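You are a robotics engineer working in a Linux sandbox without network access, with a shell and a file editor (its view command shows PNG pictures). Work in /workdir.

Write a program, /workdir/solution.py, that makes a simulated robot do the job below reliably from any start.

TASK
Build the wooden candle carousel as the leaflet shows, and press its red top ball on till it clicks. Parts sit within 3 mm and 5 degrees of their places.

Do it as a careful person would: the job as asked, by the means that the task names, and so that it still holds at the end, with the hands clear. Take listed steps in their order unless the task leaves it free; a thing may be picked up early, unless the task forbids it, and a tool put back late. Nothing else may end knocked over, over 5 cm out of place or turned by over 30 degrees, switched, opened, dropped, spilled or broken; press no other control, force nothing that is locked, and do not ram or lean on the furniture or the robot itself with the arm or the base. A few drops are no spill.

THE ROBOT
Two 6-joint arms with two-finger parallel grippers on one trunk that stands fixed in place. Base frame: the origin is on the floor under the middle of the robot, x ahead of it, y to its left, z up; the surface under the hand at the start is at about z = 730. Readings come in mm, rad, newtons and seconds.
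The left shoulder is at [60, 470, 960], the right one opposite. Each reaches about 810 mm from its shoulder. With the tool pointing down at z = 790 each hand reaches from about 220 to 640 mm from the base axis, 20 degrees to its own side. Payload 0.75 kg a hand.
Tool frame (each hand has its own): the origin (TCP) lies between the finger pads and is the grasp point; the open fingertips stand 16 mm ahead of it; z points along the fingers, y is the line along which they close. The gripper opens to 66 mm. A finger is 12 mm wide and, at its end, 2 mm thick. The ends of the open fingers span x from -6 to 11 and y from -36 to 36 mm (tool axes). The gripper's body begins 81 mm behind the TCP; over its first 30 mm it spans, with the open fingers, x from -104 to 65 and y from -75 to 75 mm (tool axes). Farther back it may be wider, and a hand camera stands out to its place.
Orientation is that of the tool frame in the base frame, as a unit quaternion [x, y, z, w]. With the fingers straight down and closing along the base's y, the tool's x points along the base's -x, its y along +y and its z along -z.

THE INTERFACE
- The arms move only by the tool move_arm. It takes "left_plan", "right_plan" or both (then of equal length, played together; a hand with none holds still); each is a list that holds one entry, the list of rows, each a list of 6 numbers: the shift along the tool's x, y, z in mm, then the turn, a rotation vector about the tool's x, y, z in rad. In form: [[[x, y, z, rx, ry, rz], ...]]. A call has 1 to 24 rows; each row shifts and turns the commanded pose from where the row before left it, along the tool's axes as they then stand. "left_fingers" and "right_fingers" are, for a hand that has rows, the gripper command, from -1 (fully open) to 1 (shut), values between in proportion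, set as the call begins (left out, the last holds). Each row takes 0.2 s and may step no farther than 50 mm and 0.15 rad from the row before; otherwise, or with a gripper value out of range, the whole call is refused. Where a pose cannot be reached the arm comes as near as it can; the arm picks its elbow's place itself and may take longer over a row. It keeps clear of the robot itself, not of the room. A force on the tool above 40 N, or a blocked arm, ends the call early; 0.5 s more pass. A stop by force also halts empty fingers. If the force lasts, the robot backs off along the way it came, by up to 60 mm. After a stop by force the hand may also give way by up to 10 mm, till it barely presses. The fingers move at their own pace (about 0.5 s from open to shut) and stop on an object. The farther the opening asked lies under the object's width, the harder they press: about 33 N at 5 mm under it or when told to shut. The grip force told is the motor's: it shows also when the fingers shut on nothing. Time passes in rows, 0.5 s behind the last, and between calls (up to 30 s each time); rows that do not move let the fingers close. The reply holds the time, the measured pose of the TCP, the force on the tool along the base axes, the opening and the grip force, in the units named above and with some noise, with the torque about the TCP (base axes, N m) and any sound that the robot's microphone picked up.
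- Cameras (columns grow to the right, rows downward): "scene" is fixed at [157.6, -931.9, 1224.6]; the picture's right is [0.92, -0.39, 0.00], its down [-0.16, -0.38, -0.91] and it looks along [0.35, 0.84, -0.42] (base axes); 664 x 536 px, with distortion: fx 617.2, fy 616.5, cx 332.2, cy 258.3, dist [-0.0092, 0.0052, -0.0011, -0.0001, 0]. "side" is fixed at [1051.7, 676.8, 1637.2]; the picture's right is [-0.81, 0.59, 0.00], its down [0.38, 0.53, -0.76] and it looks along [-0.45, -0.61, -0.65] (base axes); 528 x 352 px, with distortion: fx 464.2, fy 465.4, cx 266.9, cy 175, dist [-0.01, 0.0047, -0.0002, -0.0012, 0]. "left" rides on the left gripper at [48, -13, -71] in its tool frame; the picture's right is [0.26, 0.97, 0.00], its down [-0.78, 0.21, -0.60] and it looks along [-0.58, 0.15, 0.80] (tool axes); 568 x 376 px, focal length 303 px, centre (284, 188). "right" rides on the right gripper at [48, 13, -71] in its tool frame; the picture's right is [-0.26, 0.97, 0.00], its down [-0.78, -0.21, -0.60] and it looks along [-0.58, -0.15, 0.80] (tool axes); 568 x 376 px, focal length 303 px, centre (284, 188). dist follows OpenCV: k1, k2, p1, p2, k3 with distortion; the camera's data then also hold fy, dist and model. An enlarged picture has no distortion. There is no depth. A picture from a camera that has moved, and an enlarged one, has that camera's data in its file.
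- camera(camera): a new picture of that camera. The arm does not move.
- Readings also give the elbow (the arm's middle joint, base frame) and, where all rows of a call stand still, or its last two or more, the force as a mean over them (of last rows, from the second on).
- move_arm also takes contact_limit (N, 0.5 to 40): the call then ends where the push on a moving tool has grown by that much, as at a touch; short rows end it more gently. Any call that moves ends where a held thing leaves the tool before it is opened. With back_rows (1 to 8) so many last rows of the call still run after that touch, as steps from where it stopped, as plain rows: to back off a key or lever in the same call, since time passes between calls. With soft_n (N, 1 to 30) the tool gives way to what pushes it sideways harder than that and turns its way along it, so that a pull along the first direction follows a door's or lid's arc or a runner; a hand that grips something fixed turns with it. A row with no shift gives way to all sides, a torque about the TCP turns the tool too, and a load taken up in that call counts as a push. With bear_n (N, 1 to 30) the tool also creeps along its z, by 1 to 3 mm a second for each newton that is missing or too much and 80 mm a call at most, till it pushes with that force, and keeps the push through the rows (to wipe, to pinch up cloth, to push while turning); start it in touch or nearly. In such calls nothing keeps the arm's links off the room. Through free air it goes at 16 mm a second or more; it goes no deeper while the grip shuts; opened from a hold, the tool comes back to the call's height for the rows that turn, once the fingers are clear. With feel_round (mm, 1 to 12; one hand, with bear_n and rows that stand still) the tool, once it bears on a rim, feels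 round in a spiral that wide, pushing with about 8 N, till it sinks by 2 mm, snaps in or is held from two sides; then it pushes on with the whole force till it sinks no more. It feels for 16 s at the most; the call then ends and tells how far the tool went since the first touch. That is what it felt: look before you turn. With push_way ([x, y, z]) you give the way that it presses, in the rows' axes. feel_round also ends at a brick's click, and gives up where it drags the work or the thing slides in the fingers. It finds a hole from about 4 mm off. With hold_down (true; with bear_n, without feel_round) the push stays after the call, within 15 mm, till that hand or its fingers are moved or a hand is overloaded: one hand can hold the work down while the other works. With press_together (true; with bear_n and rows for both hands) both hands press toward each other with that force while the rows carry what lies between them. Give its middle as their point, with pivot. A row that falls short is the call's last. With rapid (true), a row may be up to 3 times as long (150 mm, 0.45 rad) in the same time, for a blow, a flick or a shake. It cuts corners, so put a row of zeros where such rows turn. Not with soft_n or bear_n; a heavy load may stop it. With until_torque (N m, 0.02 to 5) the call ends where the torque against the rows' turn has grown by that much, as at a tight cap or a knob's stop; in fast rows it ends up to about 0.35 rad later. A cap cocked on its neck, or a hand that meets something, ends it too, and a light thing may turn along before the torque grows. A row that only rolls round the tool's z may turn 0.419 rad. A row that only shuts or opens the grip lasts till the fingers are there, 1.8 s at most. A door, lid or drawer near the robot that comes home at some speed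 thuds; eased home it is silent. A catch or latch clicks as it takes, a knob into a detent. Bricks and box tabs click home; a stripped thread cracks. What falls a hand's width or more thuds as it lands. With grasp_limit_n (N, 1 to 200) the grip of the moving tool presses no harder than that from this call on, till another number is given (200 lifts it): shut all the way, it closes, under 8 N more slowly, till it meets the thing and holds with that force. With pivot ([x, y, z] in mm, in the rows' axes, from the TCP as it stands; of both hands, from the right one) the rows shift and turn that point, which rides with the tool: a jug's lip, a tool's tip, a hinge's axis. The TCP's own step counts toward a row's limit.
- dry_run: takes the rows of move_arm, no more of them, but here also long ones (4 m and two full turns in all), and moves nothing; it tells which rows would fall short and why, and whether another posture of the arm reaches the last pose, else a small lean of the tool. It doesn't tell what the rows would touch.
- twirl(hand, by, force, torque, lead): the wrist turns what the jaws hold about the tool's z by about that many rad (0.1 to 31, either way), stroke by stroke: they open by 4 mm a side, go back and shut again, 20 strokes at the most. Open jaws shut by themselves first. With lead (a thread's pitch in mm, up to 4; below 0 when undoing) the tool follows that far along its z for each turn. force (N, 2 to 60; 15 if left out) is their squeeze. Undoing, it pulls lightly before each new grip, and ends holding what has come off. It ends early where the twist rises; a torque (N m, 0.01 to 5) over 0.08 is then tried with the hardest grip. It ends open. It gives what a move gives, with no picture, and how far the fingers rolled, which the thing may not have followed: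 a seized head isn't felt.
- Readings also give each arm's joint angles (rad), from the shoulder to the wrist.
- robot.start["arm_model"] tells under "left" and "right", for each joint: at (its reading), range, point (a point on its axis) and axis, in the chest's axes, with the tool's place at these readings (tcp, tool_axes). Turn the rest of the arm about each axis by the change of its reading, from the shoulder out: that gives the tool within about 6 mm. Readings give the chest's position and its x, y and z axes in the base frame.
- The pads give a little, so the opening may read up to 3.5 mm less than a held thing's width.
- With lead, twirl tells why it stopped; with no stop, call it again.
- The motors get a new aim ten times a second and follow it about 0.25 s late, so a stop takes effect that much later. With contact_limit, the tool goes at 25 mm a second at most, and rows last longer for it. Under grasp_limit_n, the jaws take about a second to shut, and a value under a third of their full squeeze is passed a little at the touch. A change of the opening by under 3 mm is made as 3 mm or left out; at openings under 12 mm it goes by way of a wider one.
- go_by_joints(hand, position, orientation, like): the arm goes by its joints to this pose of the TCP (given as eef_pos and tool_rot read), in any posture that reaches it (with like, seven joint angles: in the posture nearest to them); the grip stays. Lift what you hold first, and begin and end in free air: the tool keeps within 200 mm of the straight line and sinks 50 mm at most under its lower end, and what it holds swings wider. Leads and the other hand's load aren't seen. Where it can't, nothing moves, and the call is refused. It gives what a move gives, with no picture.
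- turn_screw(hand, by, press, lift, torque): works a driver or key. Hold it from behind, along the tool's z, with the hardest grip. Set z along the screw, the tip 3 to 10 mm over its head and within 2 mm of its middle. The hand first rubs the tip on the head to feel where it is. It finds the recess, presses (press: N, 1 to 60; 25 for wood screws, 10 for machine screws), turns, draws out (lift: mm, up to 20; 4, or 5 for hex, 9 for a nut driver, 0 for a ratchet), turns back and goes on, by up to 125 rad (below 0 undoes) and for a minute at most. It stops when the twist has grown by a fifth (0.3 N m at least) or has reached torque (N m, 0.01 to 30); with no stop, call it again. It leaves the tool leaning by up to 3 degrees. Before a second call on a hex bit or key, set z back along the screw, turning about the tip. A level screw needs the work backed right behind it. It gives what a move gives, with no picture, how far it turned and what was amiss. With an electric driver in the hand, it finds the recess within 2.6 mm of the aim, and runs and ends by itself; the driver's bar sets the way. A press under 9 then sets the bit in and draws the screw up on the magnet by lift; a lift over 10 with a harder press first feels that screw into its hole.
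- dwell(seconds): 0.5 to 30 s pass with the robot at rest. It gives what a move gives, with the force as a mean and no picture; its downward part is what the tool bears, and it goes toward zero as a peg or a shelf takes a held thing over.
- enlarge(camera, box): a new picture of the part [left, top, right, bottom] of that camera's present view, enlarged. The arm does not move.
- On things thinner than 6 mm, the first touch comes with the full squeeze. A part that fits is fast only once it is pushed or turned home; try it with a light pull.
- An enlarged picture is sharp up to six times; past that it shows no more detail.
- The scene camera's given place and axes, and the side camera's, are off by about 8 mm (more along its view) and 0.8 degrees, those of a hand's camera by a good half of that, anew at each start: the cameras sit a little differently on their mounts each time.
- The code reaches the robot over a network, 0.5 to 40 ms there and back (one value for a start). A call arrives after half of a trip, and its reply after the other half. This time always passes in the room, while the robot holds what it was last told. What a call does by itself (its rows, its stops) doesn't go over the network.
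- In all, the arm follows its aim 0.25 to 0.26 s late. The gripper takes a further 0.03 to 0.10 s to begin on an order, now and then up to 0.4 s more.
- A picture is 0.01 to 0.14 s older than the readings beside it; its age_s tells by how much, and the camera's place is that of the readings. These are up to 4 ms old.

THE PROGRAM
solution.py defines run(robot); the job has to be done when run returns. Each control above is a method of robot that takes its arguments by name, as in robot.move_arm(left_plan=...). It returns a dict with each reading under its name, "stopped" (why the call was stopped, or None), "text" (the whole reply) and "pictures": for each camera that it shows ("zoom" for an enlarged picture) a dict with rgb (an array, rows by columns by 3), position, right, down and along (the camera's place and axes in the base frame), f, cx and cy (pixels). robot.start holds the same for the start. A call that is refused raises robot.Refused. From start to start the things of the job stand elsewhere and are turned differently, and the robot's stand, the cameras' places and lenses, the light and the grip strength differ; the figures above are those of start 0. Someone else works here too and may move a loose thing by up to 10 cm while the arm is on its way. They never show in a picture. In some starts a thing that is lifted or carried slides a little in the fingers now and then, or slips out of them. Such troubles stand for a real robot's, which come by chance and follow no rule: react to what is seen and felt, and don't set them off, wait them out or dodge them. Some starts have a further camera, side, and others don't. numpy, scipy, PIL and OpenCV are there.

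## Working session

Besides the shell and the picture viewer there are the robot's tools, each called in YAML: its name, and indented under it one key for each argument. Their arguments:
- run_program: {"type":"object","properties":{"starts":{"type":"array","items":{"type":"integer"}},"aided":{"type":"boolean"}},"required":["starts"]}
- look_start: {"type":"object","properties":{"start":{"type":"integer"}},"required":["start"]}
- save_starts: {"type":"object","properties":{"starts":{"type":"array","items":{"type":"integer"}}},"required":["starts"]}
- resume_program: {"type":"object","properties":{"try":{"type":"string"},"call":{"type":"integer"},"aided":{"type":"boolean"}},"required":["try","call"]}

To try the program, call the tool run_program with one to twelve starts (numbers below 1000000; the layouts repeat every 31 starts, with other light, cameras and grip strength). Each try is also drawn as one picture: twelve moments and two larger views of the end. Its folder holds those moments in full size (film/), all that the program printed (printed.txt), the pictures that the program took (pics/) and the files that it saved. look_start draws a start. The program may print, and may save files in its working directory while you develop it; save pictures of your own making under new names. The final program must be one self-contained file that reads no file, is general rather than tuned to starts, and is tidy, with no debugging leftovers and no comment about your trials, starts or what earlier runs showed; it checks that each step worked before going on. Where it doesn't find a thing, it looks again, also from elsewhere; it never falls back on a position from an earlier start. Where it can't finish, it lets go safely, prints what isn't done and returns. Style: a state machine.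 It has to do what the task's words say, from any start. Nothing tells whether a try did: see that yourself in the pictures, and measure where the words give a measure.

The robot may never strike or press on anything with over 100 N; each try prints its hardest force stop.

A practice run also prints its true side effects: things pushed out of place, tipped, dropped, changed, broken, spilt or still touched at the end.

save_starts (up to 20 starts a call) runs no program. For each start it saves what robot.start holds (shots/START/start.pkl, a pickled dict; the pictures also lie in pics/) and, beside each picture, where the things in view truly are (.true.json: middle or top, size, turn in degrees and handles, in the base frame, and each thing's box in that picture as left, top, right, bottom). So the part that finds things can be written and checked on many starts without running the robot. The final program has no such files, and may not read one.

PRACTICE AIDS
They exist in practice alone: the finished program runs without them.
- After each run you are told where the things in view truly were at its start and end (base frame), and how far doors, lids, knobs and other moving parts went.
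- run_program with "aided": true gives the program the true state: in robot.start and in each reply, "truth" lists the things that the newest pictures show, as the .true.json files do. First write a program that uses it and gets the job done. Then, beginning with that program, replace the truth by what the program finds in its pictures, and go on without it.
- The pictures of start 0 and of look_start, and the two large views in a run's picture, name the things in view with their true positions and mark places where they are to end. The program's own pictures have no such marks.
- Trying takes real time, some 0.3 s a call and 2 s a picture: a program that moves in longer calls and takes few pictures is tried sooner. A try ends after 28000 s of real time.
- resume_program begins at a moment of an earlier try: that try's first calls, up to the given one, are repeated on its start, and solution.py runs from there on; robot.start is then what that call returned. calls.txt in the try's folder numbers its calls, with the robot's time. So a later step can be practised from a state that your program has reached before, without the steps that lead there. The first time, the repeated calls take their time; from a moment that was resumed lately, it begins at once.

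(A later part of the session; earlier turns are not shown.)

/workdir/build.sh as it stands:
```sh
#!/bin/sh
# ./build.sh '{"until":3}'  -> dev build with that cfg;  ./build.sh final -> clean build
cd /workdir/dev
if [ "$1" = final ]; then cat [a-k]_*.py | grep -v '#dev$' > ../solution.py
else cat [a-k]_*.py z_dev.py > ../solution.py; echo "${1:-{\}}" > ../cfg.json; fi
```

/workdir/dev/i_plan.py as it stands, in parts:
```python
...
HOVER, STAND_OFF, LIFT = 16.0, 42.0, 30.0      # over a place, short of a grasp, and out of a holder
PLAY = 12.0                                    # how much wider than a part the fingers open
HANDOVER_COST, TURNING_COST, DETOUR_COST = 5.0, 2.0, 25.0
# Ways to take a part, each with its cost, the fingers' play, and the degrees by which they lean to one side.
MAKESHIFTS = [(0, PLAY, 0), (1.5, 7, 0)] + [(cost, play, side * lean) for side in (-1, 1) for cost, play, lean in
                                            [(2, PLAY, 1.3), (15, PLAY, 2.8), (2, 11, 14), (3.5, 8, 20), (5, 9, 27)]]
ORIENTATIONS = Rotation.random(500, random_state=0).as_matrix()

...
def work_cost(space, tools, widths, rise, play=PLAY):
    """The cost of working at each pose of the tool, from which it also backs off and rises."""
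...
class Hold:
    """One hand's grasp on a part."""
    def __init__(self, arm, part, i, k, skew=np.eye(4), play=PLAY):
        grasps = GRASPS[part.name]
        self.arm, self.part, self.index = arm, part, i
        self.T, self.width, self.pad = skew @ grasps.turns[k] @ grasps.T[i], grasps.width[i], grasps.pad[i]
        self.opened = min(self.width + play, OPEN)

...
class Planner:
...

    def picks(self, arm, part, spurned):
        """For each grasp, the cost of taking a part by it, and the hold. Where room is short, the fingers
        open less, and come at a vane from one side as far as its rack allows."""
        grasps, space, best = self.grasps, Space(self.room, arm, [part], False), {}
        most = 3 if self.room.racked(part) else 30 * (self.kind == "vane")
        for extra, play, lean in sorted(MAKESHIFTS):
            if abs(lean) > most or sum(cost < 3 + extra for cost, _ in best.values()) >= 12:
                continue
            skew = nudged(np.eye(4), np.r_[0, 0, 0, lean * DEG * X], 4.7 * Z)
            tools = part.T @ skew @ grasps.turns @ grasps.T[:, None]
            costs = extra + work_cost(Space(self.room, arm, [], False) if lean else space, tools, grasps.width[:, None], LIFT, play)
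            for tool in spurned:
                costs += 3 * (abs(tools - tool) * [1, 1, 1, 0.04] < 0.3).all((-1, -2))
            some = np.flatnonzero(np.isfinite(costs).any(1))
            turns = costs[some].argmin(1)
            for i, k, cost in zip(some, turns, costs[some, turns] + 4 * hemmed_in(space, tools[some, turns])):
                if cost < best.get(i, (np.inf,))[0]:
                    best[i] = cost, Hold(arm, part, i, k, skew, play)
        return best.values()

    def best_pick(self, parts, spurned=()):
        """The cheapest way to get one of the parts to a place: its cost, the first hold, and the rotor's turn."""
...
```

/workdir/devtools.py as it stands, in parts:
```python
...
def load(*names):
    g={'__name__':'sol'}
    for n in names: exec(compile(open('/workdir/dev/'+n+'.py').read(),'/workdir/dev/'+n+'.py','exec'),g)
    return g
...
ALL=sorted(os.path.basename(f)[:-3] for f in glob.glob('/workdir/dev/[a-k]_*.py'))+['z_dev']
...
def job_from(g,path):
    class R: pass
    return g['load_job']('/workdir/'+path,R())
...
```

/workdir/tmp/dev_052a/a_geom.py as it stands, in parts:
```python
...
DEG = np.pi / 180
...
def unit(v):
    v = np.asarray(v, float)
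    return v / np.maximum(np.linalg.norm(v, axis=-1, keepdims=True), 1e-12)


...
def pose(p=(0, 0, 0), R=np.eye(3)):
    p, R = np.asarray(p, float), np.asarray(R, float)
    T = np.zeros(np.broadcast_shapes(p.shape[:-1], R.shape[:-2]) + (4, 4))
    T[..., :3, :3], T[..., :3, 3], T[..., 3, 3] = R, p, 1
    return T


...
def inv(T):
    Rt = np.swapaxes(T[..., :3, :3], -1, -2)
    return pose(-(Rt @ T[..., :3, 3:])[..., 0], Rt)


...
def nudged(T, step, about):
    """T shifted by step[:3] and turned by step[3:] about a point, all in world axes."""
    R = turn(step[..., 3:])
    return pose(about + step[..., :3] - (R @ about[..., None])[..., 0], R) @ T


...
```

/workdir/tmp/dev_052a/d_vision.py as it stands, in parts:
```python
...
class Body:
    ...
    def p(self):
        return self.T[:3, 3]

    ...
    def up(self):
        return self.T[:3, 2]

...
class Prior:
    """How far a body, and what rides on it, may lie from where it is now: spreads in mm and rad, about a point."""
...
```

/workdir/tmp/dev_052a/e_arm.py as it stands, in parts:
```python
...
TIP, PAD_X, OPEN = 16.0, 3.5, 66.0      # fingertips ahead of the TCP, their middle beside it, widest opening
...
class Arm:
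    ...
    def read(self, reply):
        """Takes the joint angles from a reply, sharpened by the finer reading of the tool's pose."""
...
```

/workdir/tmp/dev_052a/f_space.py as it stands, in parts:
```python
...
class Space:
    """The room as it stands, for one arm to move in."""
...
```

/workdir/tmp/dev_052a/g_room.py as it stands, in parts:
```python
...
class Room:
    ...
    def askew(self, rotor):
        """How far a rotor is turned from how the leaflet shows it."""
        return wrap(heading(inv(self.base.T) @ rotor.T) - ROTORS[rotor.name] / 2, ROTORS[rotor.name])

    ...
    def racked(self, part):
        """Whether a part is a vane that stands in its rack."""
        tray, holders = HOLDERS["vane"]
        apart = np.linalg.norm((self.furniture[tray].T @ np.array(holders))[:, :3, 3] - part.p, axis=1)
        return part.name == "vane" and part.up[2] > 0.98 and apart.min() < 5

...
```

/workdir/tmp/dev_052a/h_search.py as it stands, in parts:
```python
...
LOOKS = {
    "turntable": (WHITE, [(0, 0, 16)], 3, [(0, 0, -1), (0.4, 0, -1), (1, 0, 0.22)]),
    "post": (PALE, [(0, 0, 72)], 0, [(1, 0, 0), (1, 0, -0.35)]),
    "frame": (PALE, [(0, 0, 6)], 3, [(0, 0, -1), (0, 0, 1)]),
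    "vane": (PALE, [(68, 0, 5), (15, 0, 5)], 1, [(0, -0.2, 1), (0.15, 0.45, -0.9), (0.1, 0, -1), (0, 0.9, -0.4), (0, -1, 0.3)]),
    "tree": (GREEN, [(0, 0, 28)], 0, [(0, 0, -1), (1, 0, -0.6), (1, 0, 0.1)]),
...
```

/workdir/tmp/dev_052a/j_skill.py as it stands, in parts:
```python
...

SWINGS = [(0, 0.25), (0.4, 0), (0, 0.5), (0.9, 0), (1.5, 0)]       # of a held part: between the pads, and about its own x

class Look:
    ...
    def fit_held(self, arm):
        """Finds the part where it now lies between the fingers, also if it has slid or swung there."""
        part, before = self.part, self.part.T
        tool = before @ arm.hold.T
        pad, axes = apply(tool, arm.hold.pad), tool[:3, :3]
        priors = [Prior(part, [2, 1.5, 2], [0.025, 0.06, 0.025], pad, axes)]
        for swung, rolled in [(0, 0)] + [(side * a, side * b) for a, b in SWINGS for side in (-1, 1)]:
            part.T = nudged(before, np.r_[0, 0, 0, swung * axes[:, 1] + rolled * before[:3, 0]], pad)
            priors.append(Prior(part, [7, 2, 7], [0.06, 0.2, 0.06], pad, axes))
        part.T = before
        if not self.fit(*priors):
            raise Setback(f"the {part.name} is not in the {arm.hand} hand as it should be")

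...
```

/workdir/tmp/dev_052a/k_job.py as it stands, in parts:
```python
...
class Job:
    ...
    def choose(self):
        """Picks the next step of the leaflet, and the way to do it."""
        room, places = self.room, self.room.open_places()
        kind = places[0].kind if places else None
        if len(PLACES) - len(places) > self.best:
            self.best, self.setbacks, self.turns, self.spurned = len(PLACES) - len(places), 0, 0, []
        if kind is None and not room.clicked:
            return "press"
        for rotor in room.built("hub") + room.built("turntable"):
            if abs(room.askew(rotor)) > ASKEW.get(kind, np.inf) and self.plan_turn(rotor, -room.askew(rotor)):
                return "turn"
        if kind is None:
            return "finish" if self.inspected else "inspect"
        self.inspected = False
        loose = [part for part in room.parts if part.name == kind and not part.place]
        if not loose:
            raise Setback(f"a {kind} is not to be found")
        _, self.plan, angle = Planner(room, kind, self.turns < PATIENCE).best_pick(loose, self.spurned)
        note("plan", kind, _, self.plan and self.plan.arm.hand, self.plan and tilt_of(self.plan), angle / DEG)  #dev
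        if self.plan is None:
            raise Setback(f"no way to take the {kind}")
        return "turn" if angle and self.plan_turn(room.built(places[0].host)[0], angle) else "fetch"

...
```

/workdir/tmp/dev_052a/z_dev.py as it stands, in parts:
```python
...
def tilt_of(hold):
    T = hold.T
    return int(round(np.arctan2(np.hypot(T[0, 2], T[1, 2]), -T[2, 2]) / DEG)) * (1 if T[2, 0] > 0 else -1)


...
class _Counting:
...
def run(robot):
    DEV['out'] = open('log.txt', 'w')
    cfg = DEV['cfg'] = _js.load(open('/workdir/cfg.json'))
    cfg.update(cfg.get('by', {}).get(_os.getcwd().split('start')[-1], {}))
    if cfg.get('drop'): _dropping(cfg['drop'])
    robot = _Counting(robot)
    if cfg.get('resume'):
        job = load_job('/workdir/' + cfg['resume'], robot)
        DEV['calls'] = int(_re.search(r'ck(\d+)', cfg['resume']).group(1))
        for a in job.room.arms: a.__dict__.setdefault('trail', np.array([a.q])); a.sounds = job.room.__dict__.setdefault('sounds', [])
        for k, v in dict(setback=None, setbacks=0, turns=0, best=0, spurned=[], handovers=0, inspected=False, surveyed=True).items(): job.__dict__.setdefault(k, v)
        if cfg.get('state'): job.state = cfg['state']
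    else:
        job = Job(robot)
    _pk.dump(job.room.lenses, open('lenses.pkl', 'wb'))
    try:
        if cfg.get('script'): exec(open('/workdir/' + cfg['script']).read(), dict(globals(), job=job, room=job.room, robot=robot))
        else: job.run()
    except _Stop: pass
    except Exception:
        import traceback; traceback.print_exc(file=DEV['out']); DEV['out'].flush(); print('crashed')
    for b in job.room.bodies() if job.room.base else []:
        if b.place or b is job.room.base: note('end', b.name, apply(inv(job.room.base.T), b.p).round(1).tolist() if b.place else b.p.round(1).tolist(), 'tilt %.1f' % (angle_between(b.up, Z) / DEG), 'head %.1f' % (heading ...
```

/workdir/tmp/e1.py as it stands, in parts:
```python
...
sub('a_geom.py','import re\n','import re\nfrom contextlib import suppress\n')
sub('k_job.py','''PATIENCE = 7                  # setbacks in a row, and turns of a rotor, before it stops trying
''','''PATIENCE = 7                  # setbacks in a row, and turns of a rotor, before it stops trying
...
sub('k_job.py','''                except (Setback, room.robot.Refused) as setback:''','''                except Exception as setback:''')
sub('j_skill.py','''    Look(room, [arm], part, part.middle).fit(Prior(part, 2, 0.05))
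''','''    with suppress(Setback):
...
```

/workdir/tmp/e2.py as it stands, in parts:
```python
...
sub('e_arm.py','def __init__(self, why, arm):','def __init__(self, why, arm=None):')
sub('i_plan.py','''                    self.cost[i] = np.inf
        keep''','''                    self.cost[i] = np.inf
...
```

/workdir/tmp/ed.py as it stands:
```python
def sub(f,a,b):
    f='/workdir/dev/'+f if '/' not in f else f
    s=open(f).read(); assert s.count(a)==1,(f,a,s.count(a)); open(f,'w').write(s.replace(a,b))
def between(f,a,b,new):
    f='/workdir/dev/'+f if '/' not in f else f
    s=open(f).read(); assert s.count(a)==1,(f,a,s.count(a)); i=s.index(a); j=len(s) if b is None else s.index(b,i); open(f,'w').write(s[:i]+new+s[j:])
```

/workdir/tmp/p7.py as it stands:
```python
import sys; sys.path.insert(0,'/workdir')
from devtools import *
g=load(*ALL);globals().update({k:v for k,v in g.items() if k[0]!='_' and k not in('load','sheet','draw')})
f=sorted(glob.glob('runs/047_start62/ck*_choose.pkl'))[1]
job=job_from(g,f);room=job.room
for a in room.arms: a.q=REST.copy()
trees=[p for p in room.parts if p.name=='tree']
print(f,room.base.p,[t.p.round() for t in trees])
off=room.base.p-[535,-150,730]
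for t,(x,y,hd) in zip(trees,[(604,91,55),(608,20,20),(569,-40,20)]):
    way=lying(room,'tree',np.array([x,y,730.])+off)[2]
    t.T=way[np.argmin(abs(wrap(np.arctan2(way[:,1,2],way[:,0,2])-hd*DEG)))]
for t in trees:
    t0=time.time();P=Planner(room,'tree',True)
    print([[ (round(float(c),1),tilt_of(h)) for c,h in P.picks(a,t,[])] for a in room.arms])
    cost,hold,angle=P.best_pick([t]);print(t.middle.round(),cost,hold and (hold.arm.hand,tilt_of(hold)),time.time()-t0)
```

```bash
cd /workdir && ./py - <<'E'
import sys; sys.path.insert(0,'tmp')
from ed import sub, between
between('i_plan.py','# Ways to take a part, each','ORIENTATIONS =','''# Ways to take a part: the cost, the fingers' play, the degrees by which they come askew, and the mm by which they stop short.
PLAIN_PICKS = [(0, PLAY, 0, 0), (1.5, 7, 0, 0)]
RACKED_PICKS = PLAIN_PICKS + [(2, PLAY, 1.3, 0), (15, PLAY, 2.8, 0)]
VANE_PICKS = RACKED_PICKS + [(2, 11, 14, 0), (3.5, 8, 20, 0), (5, 9, 27, 0)]
FALLEN_PICKS = PLAIN_PICKS + [(2, 15, 12, 0), (3, 19, 24, 0), (3.5, 9, 0, 3), (4.5, 13, 12, 3), (5, 24, 36, 0), (5.5, 17, 24, 3), (7, 22, 36, 3)]
''')
sub('i_plan.py','self.T, self.width, self.pad = skew @ grasps.turns[k] @ grasps.T[i],','self.T, self.width, self.pad = grasps.turns[k] @ grasps.T[i] @ skew,')
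between('i_plan.py','    def picks(self, arm, part, spurned):','            for tool in spurned:','''    def makeshifts(self, part):
        """The ways to take a part, the cheapest first, and its axis about which the fingers may come askew."""
        if self.kind == "vane":
            ways, axis = RACKED_PICKS if self.room.racked(part) else VANE_PICKS, X
        else:
            ways, axis = FALLEN_PICKS if abs(part.up[2]) < 0.6 and not LOOKS[self.kind][2] else PLAIN_PICKS, part.T[2, :3]
        return sorted({(cost, play, side * lean, short) for cost, play, lean, short in ways for side in (-1, 1)}), axis

    def picks(self, arm, part, spurned):
        """For each grasp, the cost of taking a part by it, and the hold. Where room or reach is short,
        the fingers open less, go less deep, or come askew and straighten the part as they shut."""
        grasps, space, best = self.grasps, Space(self.room, arm, [part], False), {}
        square = grasps.turns @ grasps.T[:, None]
        pads = (square @ pose(grasps.pad)[:, None])[..., :3, 3]
        ways, axis = self.makeshifts(part)
        for extra, play, lean, short in ways:
            if sum(cost < 3 + extra for cost, _ in best.values()) >= 12:
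                continue
            skews = inv(square) @ nudged(square @ pose(-short * Z), np.r_[0, 0, 0, lean * DEG * axis], pads)
            tools = part.T @ square @ skews
            costs = extra + work_cost(Space(self.room, arm, [], False) if lean else space, tools, grasps.width[:, None], LIFT, play)
            costs[TIP - grasps.pad[:, 2] < 2 * short] = np.inf
''')
sub('i_plan.py','Hold(arm, part, i, k, skew, play)','Hold(arm, part, i, k, skews[i, k], play)')
sub('j_skill.py','between the pads, and about its own x','between the pads, and as they straighten it')
sub('j_skill.py','''        priors = [Prior(part, [2, 1.5, 2], [0.025, 0.06, 0.025], pad, axes)]
''','''        across = before[:3, 0] if part.name == "vane" else unit(np.cross(axes[:, 1], part.up))
        priors = [Prior(part, [2, 1.5, 2], [0.025, 0.06, 0.025], pad, axes)]
''')
sub('j_skill.py','rolled * before[:3, 0]]','rolled * across]')
E
K=tree,post,candle; time (./py tmp/p8.py 047_start62 $K 30 full > tmp/f0.txt 2>&1 & ./py tmp/p8.py 049_start22 $K 30 full > tmp/f1.txt 2>&1; wait); cat tmp/f0.txt tmp/f1.txt; ./py tmp/p7.py
```

```text
047_start62 [ 533. -165.  730.] tree 47s pick 0.77 <25 0.73
047_start62 [ 533. -165.  730.] post 62s pick 0.97 <25 0.73
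047_start62 [ 533. -165.  730.] candle 169s pick 0.93 <25 0.87
049_start22 [ 484. -211.  730.] tree 58s pick 0.87 <25 0.80
049_start22 [ 484. -211.  730.] post 76s pick 0.97 <25 0.80
049_start22 [ 484. -211.  730.] candle 213s pick 0.97 <25 0.97
runs/047_start62/ck0154_choose.pkl [ 533.18 -165.07  730.  ] [array([560., -13., 738.]), array([560.,  42., 738.]), array([666., 224., 730.])]
[[], []]
[603.  77. 747.] inf None 6.753291130065918
[[(13.3, -126)], []]
[607.   5. 747.] 22.74813714185479 ('left', -126) 8.949660062789917
[[], []]
[568. -55. 739.] inf None 6.449186563491821
real	5m48.290s
user	10m13.429s
sys	0m8.493s
```

```bash
cd /workdir && cat > tmp/p10.py <<'E'
# old vs new plans at the saved fetch checkpoints
import sys; sys.path.insert(0,'/workdir')
from devtools import *
new=load(*ALL); old={'__name__':'sol'}
for n in ALL: exec(compile(open('/workdir/tmp/dev_049/'+n+'.py').read(),n,'exec'),old)
for run in sys.argv[1:]:
    same=0;T=[0,0]
    for f in sorted(glob.glob(f'runs/{run}/ck*_fetch.pkl')):
        r=[]
        for n,g in enumerate((old,new)):
            job=job_from(g,f);room=job.room;kind=job.plan.part.name;t=time.time()
            c,h,a=g['Planner'](room,kind,True).best_pick([p for p in room.parts if p.name==kind and not p.place],job.spurned)
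            r.append((c,h.tool,h.arm.hand,g['tilt_of'](h),h.opened));T[n]+=time.time()-t
        if abs(r[0][0]-r[1][0])<0.02 and abs(r[0][1]-r[1][1]).max()<0.2: same+=1
        else: print(' ',f[-16:],kind,[(round(float(x[0]),2),*x[2:]) for x in r],flush=True)
    print(run,'same',same,np.round(T),flush=True)
E
time (./py tmp/p10.py 047_start62 049_start23 > tmp/f0.txt 2>&1 & ./py tmp/p10.py 049_start25 047_start66 > tmp/f1.txt 2>&1; wait); cat tmp/f0.txt tmp/f1.txt
```

```text
Still running in the background as job /tmp/bash_jobs.1000/94cd4463112d (pid 4736).
```

```bash
cd /workdir && cat tmp/f0.txt tmp/f1.txt; cat runs/042_start6/log.txt | grep -c DROP; grep -h "DROP" runs/04[12]*/log.txt | cut -c1-100
```

```text
047_start62 same 20 [227. 227.]
049_start23 same 21 [252. 251.]
049_start25 same 20 [206. 208.]
047_start66 same 19 [253. 252.]
6
[78 93s 92r] EV DROP turntable [80.0, -242.0, 130.0]
[205 258s 343r] EV DROP tree [-97.0, 122.0, 96.0]
[270 361s 474r] EV DROP tree [11.0, 166.0, 87.0]
[508 672s 971r] EV DROP post [-18.0, -267.0, 118.0]
[571 775s 1111r] EV DROP post [40.0, -112.0, 168.0]
[804 1096s 1654r] EV DROP frame [-18.0, -176.0, 187.0]
[627 780s 837r] EV DROP candle [-36.0, -216.0, 175.0]
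[689 921s 1079r] EV DROP candle [-98.0, -148.0, 107.0]
[904 1286s 1682r] EV DROP hub [-90.0, 50.0, 160.0]
[1155 1662s 2182r] EV DROP vane [14.0, 227.0, 116.0]
[1216 1788s 2354r] EV DROP vane [22.0, 132.0, 199.0]
[1310 2013s 2618r] EV DROP vane [-48.0, 285.0, 81.0]
```

```bash
cd /workdir && ./py - <<'E'
import sys; sys.path.insert(0,'tmp')
from ed import sub
sub('z_dev.py',"    robot = _Counting(robot)\n","    if cfg.get('askew'): FALLEN_PICKS[:] = [(c + 12 * (l < cfg['askew']), p, l, s) for c, p, l, s in FALLEN_PICKS]\n    robot = _Counting(robot)\n")
sub('k_job.py','self.plan and tilt_of(self.plan), angle / DEG)  #dev','self.plan and tilt_of(self.plan), angle / DEG, self.plan and (np.arcsin(self.plan.T[2, 1]) / DEG, self.plan.opened - self.plan.width, self.plan.part.up[2]))  #dev')
E
./build.sh '{"until":7,"states":60,"drop":{"tree":[0.08,0.15],"post":[0.15]},"by":{"93":{"drop":null},"1001":{"askew":20},"1002":{"askew":30},"1023":{"askew":0},"1018":{"askew":10}}}' && cat cfg.json && ./py -c "import solution"
```

```text
{"until":7,"states":60,"drop":{"tree":[0.08,0.15],"post":[0.15]},"by":{"93":{"drop":null},"1001":{"askew":20},"1002":{"askew":30},"1023":{"askew":0},"1018":{"askew":10}}}
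```

run_program:
  starts: [93,1001,1002,1018,1023]
  aided: true

```text
start 93: the program ran to its end; ended at 727 s after 678 calls; force stops 0; side effects: none; picture: runs/055_start93/film.png
truly, at the start (base frame, mm): carousel base middle [535.0, -150.0, 744.0], turned -90.0 degrees; carousel turntable middle [607.0, -468.0, 829.0], turned -90.0 degrees; little fir tree middle [560.0, 57.0, 767.0], turned -90.0 degrees; turned post middle [471.0, -314.0, 811.0], turned -90.0 degrees; small red candle middle [406.0, -314.0, 773.0], turned -90.0 degrees; little fir tree middle [560.0, 2.0, 767.0], turned -90.0 degrees; turned post middle [471.0, -394.0, 811.0], turned -90.0 degrees; small red candle middle [406.0, -394.0, 773.0], turned -90.0 degrees; little fir tree middle [663.0, 241.0, 759.0], turned -114.0 degrees; turned post middle [472.0, -474.0, 811.0], turned -90.0 degrees; small red candle middle [407.0, -474.0, 773.0], turned -90.0 degrees; three-armed top frame middle [593.0, -341.0, 751.0], turned -90.0 degrees; vane hub middle [388.0, 18.0, 747.0], turned 85.0 degrees; wooden vane middle [354.0, 141.0, 738.0], turned -96.0 degrees; wooden vane middle [446.0, 160.0, 756.0], turned -90.0 degrees; wooden vane middle [492.0, 160.0, 756.0], turned -90.0 degrees
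truly, at the end (base frame, mm): carousel base middle [535.0, -150.0, 744.0], turned -90.0 degrees; carousel turntable middle [535.0, -150.0, 838.0], turned -90.0 degrees; little fir tree middle [548.0, -172.0, 795.0], turned 1.0 degrees; turned post middle [506.0, -100.0, 821.0], turned 118.0 degrees; small red candle middle [406.0, -314.0, 773.0], turned -90.0 degrees; little fir tree middle [509.0, -150.0, 795.0], turned -115.0 degrees; turned post middle [506.0, -200.0, 820.0], turned -121.0 degrees; small red candle middle [406.0, -394.0, 773.0], turned -90.0 degrees; little fir tree middle [548.0, -127.0, 795.0], turned -152.0 degrees; turned post middle [593.0, -150.0, 820.0], turned -90.0 degrees; small red candle middle [407.0, -474.0, 773.0], turned -90.0 degrees; three-armed top frame middle [593.0, -341.0, 751.0], turned -90.0 degrees; vane hub middle [388.0, 18.0, 747.0], turned 85.0 degrees; wooden vane middle [354.0, 141.0, 738.0], turned -96.0 degrees; wooden vane middle [446.0, 160.0, 756.0], turned -90.0 degrees; wooden vane middle [492.0, 160.0, 756.0], turned -90.0 degrees

start 1001: the program ran to its end; ended at 1042 s after 866 calls; force stops 0; side effects: none; picture: runs/055_start1001/film.png
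truly, at the start (base frame, mm): carousel base middle [485.0, -100.0, 744.0], turned -90.0 degrees; carousel turntable middle [637.0, -430.0, 819.0], turned 165.0 degrees; little fir tree middle [348.0, 10.0, 759.0], turned -156.0 degrees; turned post middle [420.0, -272.0, 811.0], turned -90.0 degrees; small red candle middle [355.0, -272.0, 773.0], turned -90.0 degrees; little fir tree middle [510.0, 52.0, 767.0], turned -90.0 degrees; turned post middle [420.0, -352.0, 811.0], turned -90.0 degrees; small red candle middle [355.0, -352.0, 773.0], turned -90.0 degrees; little fir tree middle [570.0, 80.0, 767.0], turned -90.0 degrees; turned post middle [420.0, -432.0, 811.0], turned -90.0 degrees; small red candle middle [355.0, -432.0, 773.0], turned -90.0 degrees; three-armed top frame middle [542.0, -300.0, 751.0], turned -90.0 degrees; vane hub middle [370.0, 80.0, 747.0], turned -90.0 degrees; wooden vane middle [350.0, 210.0, 756.0], turned -90.0 degrees; wooden vane middle [396.0, 210.0, 756.0], turned -90.0 degrees; wooden vane middle [442.0, 210.0, 756.0], turned -90.0 degrees
truly, at the end (base frame, mm): carousel base middle [485.0, -101.0, 744.0], turned -90.0 degrees; carousel turntable middle [486.0, -101.0, 838.0], turned 150.0 degrees; little fir tree middle [499.0, -123.0, 795.0], turned 100.0 degrees; turned post middle [456.0, -151.0, 820.0], turned -61.0 degrees; small red candle middle [359.0, -270.0, 773.0], turned -89.0 degrees; little fir tree middle [460.0, -101.0, 795.0], turned -134.0 degrees; turned post middle [543.0, -101.0, 820.0], turned -136.0 degrees; small red candle middle [361.0, -350.0, 773.0], turned -89.0 degrees; little fir tree middle [499.0, -78.0, 795.0], turned 153.0 degrees; turned post middle [457.0, -51.0, 821.0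], turned -176.0 degrees; small red candle middle [362.0, -430.0, 773.0], turned -89.0 degrees; three-armed top frame middle [578.0, -253.0, 753.0], turned -79.0 degrees; vane hub middle [370.0, 80.0, 747.0], turned -90.0 degrees; wooden vane middle [350.0, 211.0, 756.0], turned -90.0 degrees; wooden vane middle [396.0, 211.0, 756.0], turned -90.0 degrees; wooden vane middle [442.0, 211.0, 756.0], turned -90.0 degrees

start 1002: the program ran to its end; ended at 1416 s after 1044 calls; force stops 0; side effects: none; picture: runs/055_start1002/film.png
truly, at the start (base frame, mm): carousel base middle [485.0, -50.0, 744.0], turned -90.0 degrees; carousel turntable middle [555.0, -377.0, 829.0], turned -90.0 degrees; little fir tree middle [510.0, 157.0, 767.0], turned -90.0 degrees; turned post middle [420.0, -222.0, 811.0], turned -90.0 degrees; small red candle middle [355.0, -222.0, 773.0], turned -90.0 degrees; little fir tree middle [316.0, 148.0, 767.0], turned 17.0 degrees; turned post middle [420.0, -302.0, 811.0], turned -90.0 degrees; small red candle middle [355.0, -302.0, 773.0], turned -90.0 degrees; little fir tree middle [570.0, 130.0, 767.0], turned -90.0 degrees; turned post middle [420.0, -382.0, 811.0], turned -90.0 degrees; small red candle middle [355.0, -382.0, 773.0], turned -90.0 degrees; three-armed top frame middle [542.0, -250.0, 751.0], turned -90.0 degrees; vane hub middle [370.0, 130.0, 747.0], turned -90.0 degrees; wooden vane middle [350.0, 261.0, 756.0], turned -90.0 degrees; wooden vane middle [396.0, 261.0, 756.0], turned -90.0 degrees; wooden vane middle [442.0, 261.0, 756.0], turned -90.0 degrees
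truly, at the end (base frame, mm): carousel base middle [485.0, -49.0, 744.0], turned -90.0 degrees; carousel turntable middle [485.0, -49.0, 838.0], turned 29.0 degrees; little fir tree middle [459.0, -49.0, 795.0], turned 59.0 degrees; turned post middle [543.0, -50.0, 820.0], turned 44.0 degrees; small red candle middle [355.0, -222.0, 773.0], turned -90.0 degrees; little fir tree middle [498.0, -27.0, 795.0], turned -141.0 degrees; turned post middle [456.0, -100.0, 820.0], turned -165.0 degrees; small red candle middle [355.0, -302.0, 773.0], turned -90.0 degrees; little fir tree middle [498.0, -72.0, 795.0], turned -19.0 degrees; turned post middle [457.0, 1.0, 821.0], turned -130.0 degrees; small red candle middle [355.0, -382.0, 773.0], turned -90.0 degrees; three-armed top frame middle [542.0, -250.0, 751.0], turned -90.0 degrees; vane hub middle [369.0, 133.0, 747.0], turned -90.0 degrees; wooden vane middle [349.0, 263.0, 756.0], turned -91.0 degrees; wooden vane middle [395.0, 263.0, 756.0], turned -91.0 degrees; wooden vane middle [442.0, 263.0, 756.0], turned -90.0 degrees

start 1018: the program ran to its end; ended at 1014 s after 836 calls; force stops 0; side effects: none; picture: runs/055_start1018/film.png
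truly, at the start (base frame, mm): carousel base middle [485.0, -100.0, 744.0], turned -90.0 degrees; carousel turntable middle [555.0, -427.0, 829.0], turned -90.0 degrees; little fir tree middle [430.0, 297.0, 759.0], turned -106.0 degrees; turned post middle [420.0, -272.0, 811.0], turned -90.0 degrees; small red candle middle [355.0, -272.0, 773.0], turned -90.0 degrees; little fir tree middle [510.0, 52.0, 767.0], turned -90.0 degrees; turned post middle [420.0, -352.0, 811.0], turned -90.0 degrees; small red candle middle [355.0, -352.0, 773.0], turned -90.0 degrees; little fir tree middle [570.0, 80.0, 767.0], turned -90.0 degrees; turned post middle [420.0, -432.0, 811.0], turned -90.0 degrees; small red candle middle [355.0, -432.0, 773.0], turned -90.0 degrees; three-armed top frame middle [542.0, -300.0, 751.0], turned -90.0 degrees; vane hub middle [370.0, 80.0, 747.0], turned -90.0 degrees; wooden vane middle [335.0, 235.0, 756.0], turned -78.0 degrees; wooden vane middle [396.0, 210.0, 756.0], turned -90.0 degrees; wooden vane middle [442.0, 210.0, 756.0], turned -90.0 degrees
truly, at the end (base frame, mm): carousel base middle [485.0, -100.0, 744.0], turned -90.0 degrees; carousel turntable middle [485.0, -100.0, 838.0], turned -90.0 degrees; little fir tree middle [498.0, -77.0, 795.0], turned -68.0 degrees; turned post middle [456.0, -50.0, 820.0], turned -84.0 degrees; small red candle middle [355.0, -272.0, 773.0], turned -90.0 degrees; little fir tree middle [498.0, -122.0, 795.0], turned 104.0 degrees; turned post middle [543.0, -100.0, 820.0], turned -109.0 degrees; small red candle middle [355.0, -352.0, 773.0], turned -90.0 degrees; little fir tree middle [459.0, -100.0, 795.0], turned -117.0 degrees; turned post middle [456.0, -150.0, 821.0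], turned -31.0 degrees; small red candle middle [355.0, -432.0, 773.0], turned -90.0 degrees; three-armed top frame middle [542.0, -300.0, 751.0], turned -89.0 degrees; vane hub middle [370.0, 80.0, 747.0], turned -90.0 degrees; wooden vane middle [335.0, 235.0, 756.0], turned -78.0 degrees; wooden vane middle [396.0, 210.0, 756.0], turned -90.0 degrees; wooden vane middle [442.0, 210.0, 756.0], turned -90.0 degrees

start 1023: the program ran to its end; ended at 1970 s after 1262 calls; force stops 0; side effects: none; picture: runs/055_start1023/film.png
truly, at the start (base frame, mm): carousel base middle [535.0, -150.0, 744.0], turned -90.0 degrees; carousel turntable middle [607.0, -468.0, 829.0], turned -90.0 degrees; little fir tree middle [560.0, 57.0, 767.0], turned -90.0 degrees; turned post middle [471.0, -314.0, 811.0], turned -90.0 degrees; small red candle middle [406.0, -314.0, 773.0], turned -90.0 degrees; little fir tree middle [560.0, 2.0, 767.0], turned -90.0 degrees; turned post middle [471.0, -394.0, 811.0], turned -90.0 degrees; small red candle middle [406.0, -394.0, 773.0], turned -90.0 degrees; little fir tree middle [663.0, 241.0, 759.0], turned -114.0 degrees; turned post middle [472.0, -474.0, 811.0], turned -90.0 degrees; small red candle middle [407.0, -474.0, 773.0], turned -90.0 degrees; three-armed top frame middle [593.0, -341.0, 751.0], turned -90.0 degrees; vane hub middle [388.0, 18.0, 747.0], turned 85.0 degrees; wooden vane middle [354.0, 141.0, 738.0], turned -96.0 degrees; wooden vane middle [446.0, 160.0, 756.0], turned -90.0 degrees; wooden vane middle [492.0, 160.0, 756.0], turned -90.0 degrees
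truly, at the end (base frame, mm): carousel base middle [535.0, -150.0, 744.0], turned -90.0 degrees; carousel turntable middle [536.0, -150.0, 838.0], turned -38.0 degrees; little fir tree middle [520.0, -170.0, 795.0], turned 135.0 degrees; turned post middle [471.0, -314.0, 811.0], turned -90.0 degrees; small red candle middle [406.0, -314.0, 773.0], turned -90.0 degrees; little fir tree middle [515.0, -48.0, 739.0], turned 73.0 degrees; turned post middle [471.0, -394.0, 811.0], turned -90.0 degrees; small red candle middle [406.0, -394.0, 773.0], turned -90.0 degrees; little fir tree middle [526.0, -126.0, 795.0], turned -103.0 degrees; turned post middle [472.0, -474.0, 811.0], turned -90.0 degrees; small red candle middle [407.0, -474.0, 773.0], turned -90.0 degrees; three-armed top frame middle [593.0, -341.0, 751.0], turned -90.0 degrees; vane hub middle [386.0, 20.0, 747.0], turned 84.0 degrees; wooden vane middle [354.0, 141.0, 738.0], turned -96.0 degrees; wooden vane middle [445.0, 163.0, 756.0], turned -90.0 degrees; wooden vane middle [491.0, 162.0, 756.0], turned -90.0 degrees
Stopped, as no way to take the tree. Not done: a tree, a post, a post, a post, a frame, a candle, a candle, a candle, a hub, a vane, a vane, a vane, a vane, a vane, a vane, a ball, the ball's click
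```

```bash
cd /workdir && ls dev && wc -l dev/* && cat build.sh
```

```text
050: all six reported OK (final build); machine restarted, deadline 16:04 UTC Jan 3
051 (final build): 33,41,43,46,49 OK; 93 (layout 0) FAILED at trees (all three lying, base moved 8 mm). Tally: 12 tries, 11 OK
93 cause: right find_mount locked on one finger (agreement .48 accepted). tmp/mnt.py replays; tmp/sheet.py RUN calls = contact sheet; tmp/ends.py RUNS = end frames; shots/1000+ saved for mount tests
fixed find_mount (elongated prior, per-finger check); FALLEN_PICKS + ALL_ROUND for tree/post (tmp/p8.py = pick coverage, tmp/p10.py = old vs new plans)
a_geom.py
b_shape.py
c_parts.py
d_vision.py
e_arm.py
f_space.py
g_room.py
h_search.py
i_plan.py
j_skill.py
k_job.py
shapes_param.py
t1.py
t2.py
t3.py
t4.py
t5.py
t6.py
t7.py
t8.py
t9.py
xexp_lib.py
z_dev.py
   168 dev/a_geom.py
   155 dev/b_shape.py
   124 dev/c_parts.py
   311 dev/d_vision.py
   318 dev/e_arm.py
    74 dev/f_space.py
   322 dev/g_room.py
   198 dev/h_search.py
   331 dev/i_plan.py
   383 dev/j_skill.py
   211 dev/k_job.py
    52 dev/shapes_param.py
    16 dev/t1.py
    10 dev/t2.py
    32 dev/t3.py
    16 dev/t4.py
    14 dev/t5.py
    17 dev/t6.py
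    38 dev/t7.py
    39 dev/t8.py
    26 dev/t9.py
    51 dev/xexp_lib.py
   169 dev/z_dev.py
  3075 total
#!/bin/sh
# ./build.sh '{"until":3}'  -> dev build with that cfg;  ./build.sh final -> clean build
cd /workdir/dev
if [ "$1" = final ]; then cat [a-k]_*.py | grep -v '#dev$' > ../solution.py
else cat [a-k]_*.py z_dev.py > ../solution.py; echo "${1:-{\}}" > ../cfg.json; fi
```

```bash
cd /workdir && ./build.sh final && wc solution.py && grep -n "open(\|note(\|DEV\|cfg" solution.py; ./py -c "import solution; print('ok')" ; cp solution.py tmp/final_056.py; diff tmp/final_050.py solution.py | head -300
```

```text
  2567  16800 132986 solution.py
ok
1154a1155
> MOUNT_SPREAD = np.array([4, 4, 7])   # of a hand's camera about its given place, in its own axes
1355,1357c1356,1357
<         """Finds where a hand's camera sits, from the outlines of the fingers."""
<         camera = Body(arm.hand, None, arm.mount)
<         prior = Prior(camera, 4.5, 0.008)
---
>         """Finds where a hand's camera sits, from the outlines of the fingers. Tells whether each of them bears that out."""
>         camera, sights, fits = Body(arm.hand, None, arm.mount), [], []
1361,1369c1361,1377
<             view = View(self.robot.camera(camera=arm.hand)["pictures"][arm.hand], camera)
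<             fingers = [Body("finger", shape, pose(side * arm.width / 2 * Y)) for side, shape in FINGERS.items()]
<             if camera.spread is None:
<                 hunt([view], fingers, prior, fingers, 3000)
<             refine([view], fingers, [prior], fingers, (10, 6, 3))
<             prior = Prior(camera, 0, 0)
<             prior.root = np.linalg.cholesky(camera.spread * 2)
<         arm.mount = camera.T
<         return agreement([view], fingers, fingers)[0]
---
>             sights.append(([View(self.robot.camera(camera=arm.hand)["pictures"][arm.hand], camera)],
>                            [Body("finger", shape, pose(side * arm.width / 2 * Y)) for side, shape in FINGERS.items()]))
>         for scale, (views, fingers) in product((1.5, 2.5, 1, 4), sights):
>             camera.T = arm.mount
>             prior = Prior(camera, MOUNT_SPREAD, 0.008, axes=arm.mount[:3, :3])
>             hunt(views, fingers, Prior(camera, scale * MOUNT_SPREAD, 0.008, axes=arm.mount[:3, :3]), fingers, 4000)
>             for views, fingers in sights:
>                 refine(views, fingers, [prior], fingers, (10, 6, 3))
>                 prior = Prior(camera, 0, 0)
>                 prior.root = np.linalg.cholesky(camera.spread * 2)
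>             fits.append((min(agreement(views, [finger], fingers)[0] for views, fingers in sights for finger in fingers), camera.T))
>             if fits[-1][0] > SURE:
>                 break
>         share, mount = max(fits, key=first)
>         if share > FOUND:
>             arm.mount = mount
>         return share > FOUND
1674,1676c1682,1686
< # Ways to take a part, each with its cost, the fingers' play, and the degrees by which they lean to one side.
< MAKESHIFTS = [(0, PLAY, 0), (1.5, 7, 0)] + [(cost, play, side * lean) for side in (-1, 1) for cost, play, lean in
<                                             [(2, PLAY, 1.3), (15, PLAY, 2.8), (2, 11, 14), (3.5, 8, 20), (5, 9, 27)]]
---
> # Ways to take a part: the cost, the fingers' play, the degrees by which they come askew, and the mm by which they stop short.
> PLAIN_PICKS = [(0, PLAY, 0, 0), (1.5, 7, 0, 0)]
> RACKED_PICKS = PLAIN_PICKS + [(2, PLAY, 1.3, 0), (15, PLAY, 2.8, 0)]
> VANE_PICKS = RACKED_PICKS + [(2, 11, 14, 0), (3.5, 8, 20, 0), (5, 9, 27, 0)]
> FALLEN_PICKS = PLAIN_PICKS + [(2, 15, 12, 0), (3, 19, 24, 0), (3.5, 9, 0, 3), (4.5, 13, 12, 3), (5, 24, 36, 0), (5.5, 17, 24, 3), (7, 22, 36, 3)]
1716,1717c1726,1727
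<     "tree": Grasps("tree", [(0, 23.5, 0, 20.2, 0), (0, 34.5, 0, 18, 1.0)], TILTS, [6]),
<     "post": Grasps("post", [(0, 126, 0, 14.1, 0), (0, 72, 0, 14.3, 0.3)], TILTS, [8, 4]),
---
>     "tree": Grasps("tree", [(0, 23.5, 0, 20.2, 0), (0, 34.5, 0, 18, 1.0)], ALL_ROUND, [6]),
>     "post": Grasps("post", [(0, 126, 0, 14.1, 0), (0, 72, 0, 14.3, 0.3)], ALL_ROUND, [8, 4]),
1839c1849
<         self.T, self.width, self.pad = skew @ grasps.turns[k] @ grasps.T[i], grasps.width[i], grasps.pad[i]
---
>         self.T, self.width, self.pad = grasps.turns[k] @ grasps.T[i] @ skew, grasps.width[i], grasps.pad[i]
1885a1896,1903
>     def makeshifts(self, part):
>         """The ways to take a part, the cheapest first, and its axis about which the fingers may come askew."""
>         if self.kind == "vane":
>             ways, axis = RACKED_PICKS if self.room.racked(part) else VANE_PICKS, X
>         else:
>             ways, axis = FALLEN_PICKS if abs(part.up[2]) < 0.6 and not LOOKS[self.kind][2] else PLAIN_PICKS, part.T[2, :3]
>         return sorted({(cost, play, side * lean, short) for cost, play, lean, short in ways for side in (-1, 1)}), axis
> 
1887,1888c1905,1906
<         """For each grasp, the cost of taking a part by it, and the hold. Where room is short, the fingers
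<         open less, and come at a vane from one side as far as its rack allows."""
---
>         """For each grasp, the cost of taking a part by it, and the hold. Where room or reach is short,
>         the fingers open less, go less deep, or come askew and straighten the part as they shut."""
1890,1892c1908,1912
<         most = 3 if self.room.racked(part) else 30 * (self.kind == "vane")
<         for extra, play, lean in sorted(MAKESHIFTS):
<             if abs(lean) > most or sum(cost < 3 + extra for cost, _ in best.values()) >= 12:
---
>         square = grasps.turns @ grasps.T[:, None]
>         pads = (square @ pose(grasps.pad)[:, None])[..., :3, 3]
>         ways, axis = self.makeshifts(part)
>         for extra, play, lean, short in ways:
>             if sum(cost < 3 + extra for cost, _ in best.values()) >= 12:
1894,1895c1914,1915
<             skew = nudged(np.eye(4), np.r_[0, 0, 0, lean * DEG * X], 4.7 * Z)
<             tools = part.T @ skew @ grasps.turns @ grasps.T[:, None]
---
>             skews = inv(square) @ nudged(square @ pose(-short * Z), np.r_[0, 0, 0, lean * DEG * axis], pads)
>             tools = part.T @ square @ skews
1896a1917
>             costs[TIP - grasps.pad[:, 2] < 2 * short] = np.inf
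1903c1924
<                     best[i] = cost, Hold(arm, part, i, k, skew, play)
---
>                     best[i] = cost, Hold(arm, part, i, k, skews[i, k], play)
1973c1994
< SWINGS = [(0, 0.25), (0.4, 0), (0, 0.5), (0.9, 0), (1.5, 0)]       # of a held part: between the pads, and about its own x
---
> SWINGS = [(0, 0.25), (0.4, 0), (0, 0.5), (0.9, 0), (1.5, 0)]       # of a held part: between the pads, and as they straighten it
2038a2060
>         across = before[:3, 0] if part.name == "vane" else unit(np.cross(axes[:, 1], part.up))
2041c2063
<             part.T = nudged(before, np.r_[0, 0, 0, swung * axes[:, 1] + rolled * before[:3, 0]], pad)
---
>             part.T = nudged(before, np.r_[0, 0, 0, swung * axes[:, 1] + rolled * across], pad)
2387,2388c2409
<             if room.find_mount(arm) < GONE:
<                 raise Setback(f"the {arm.hand} camera does not show the fingers")
---
>             found = room.find_mount(arm)
2389a2411,2412
>             if not found:
>                 raise Setback(f"the {arm.hand} camera does not show the fingers")
```

```bash
cd /workdir; ./sm 055_start1001 | cut -c1-220 | head -80
```

```text
055_start1001
 0-154 233r turntable r-45(0.38) seen4 st8 push low0.87 [0.0 -0.2 0.2 0.1 0.1 -0.2] True
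 154-392 384r tree r30(1.15) tree r30(1.16) tree r45(1.47) seen5 st9 push low0.67 [-0.3 -0.0 0.0 -0.0 -0.1 2.3] True 172:EV DROP tree [-131.0, 93.0, 74.0] 174:SETBACK practice drop 248:EV DROP tree [-121.0, 61.0, 91.0] 2
 392-487 164r tree l-45(4.63)@60.0 tree l-45(1.52) seen5 st6 push low0.81 [-0.3 0.1 0.1 -0.1 -0.1 3.6] True 415:EV turned 60.0 [(47.415271462175085)]
 487-547 86r tree r-79(9.81) seen4 st4 push low0.79 [0.1 0.2 0.1 0.0 -0.0 -0.3] True
 547-710 277r post r45(0.62) post r45(0.62) seen4 st4 push low0.83 [-0.3 -0.3 0.1 0.0 0.3 -0.2] True 567:EV turned -34.1 [(0.21850898292360865)] 586:EV DROP post [-42.0, -298.0, 115.0] 588:SETBACK practice drop
 710-793 128r post r-15(0.28) seen4 st10 push low0.85 [-0.3 -0.3 0.1 0.0 0.2 -0.2] True
 793-866 116r post r88(10.95) seen4 st5 push low0.51 [-0.0 -0.1 0.1 0.3 0.5 0.1] True
 total 1041s 1388r
```

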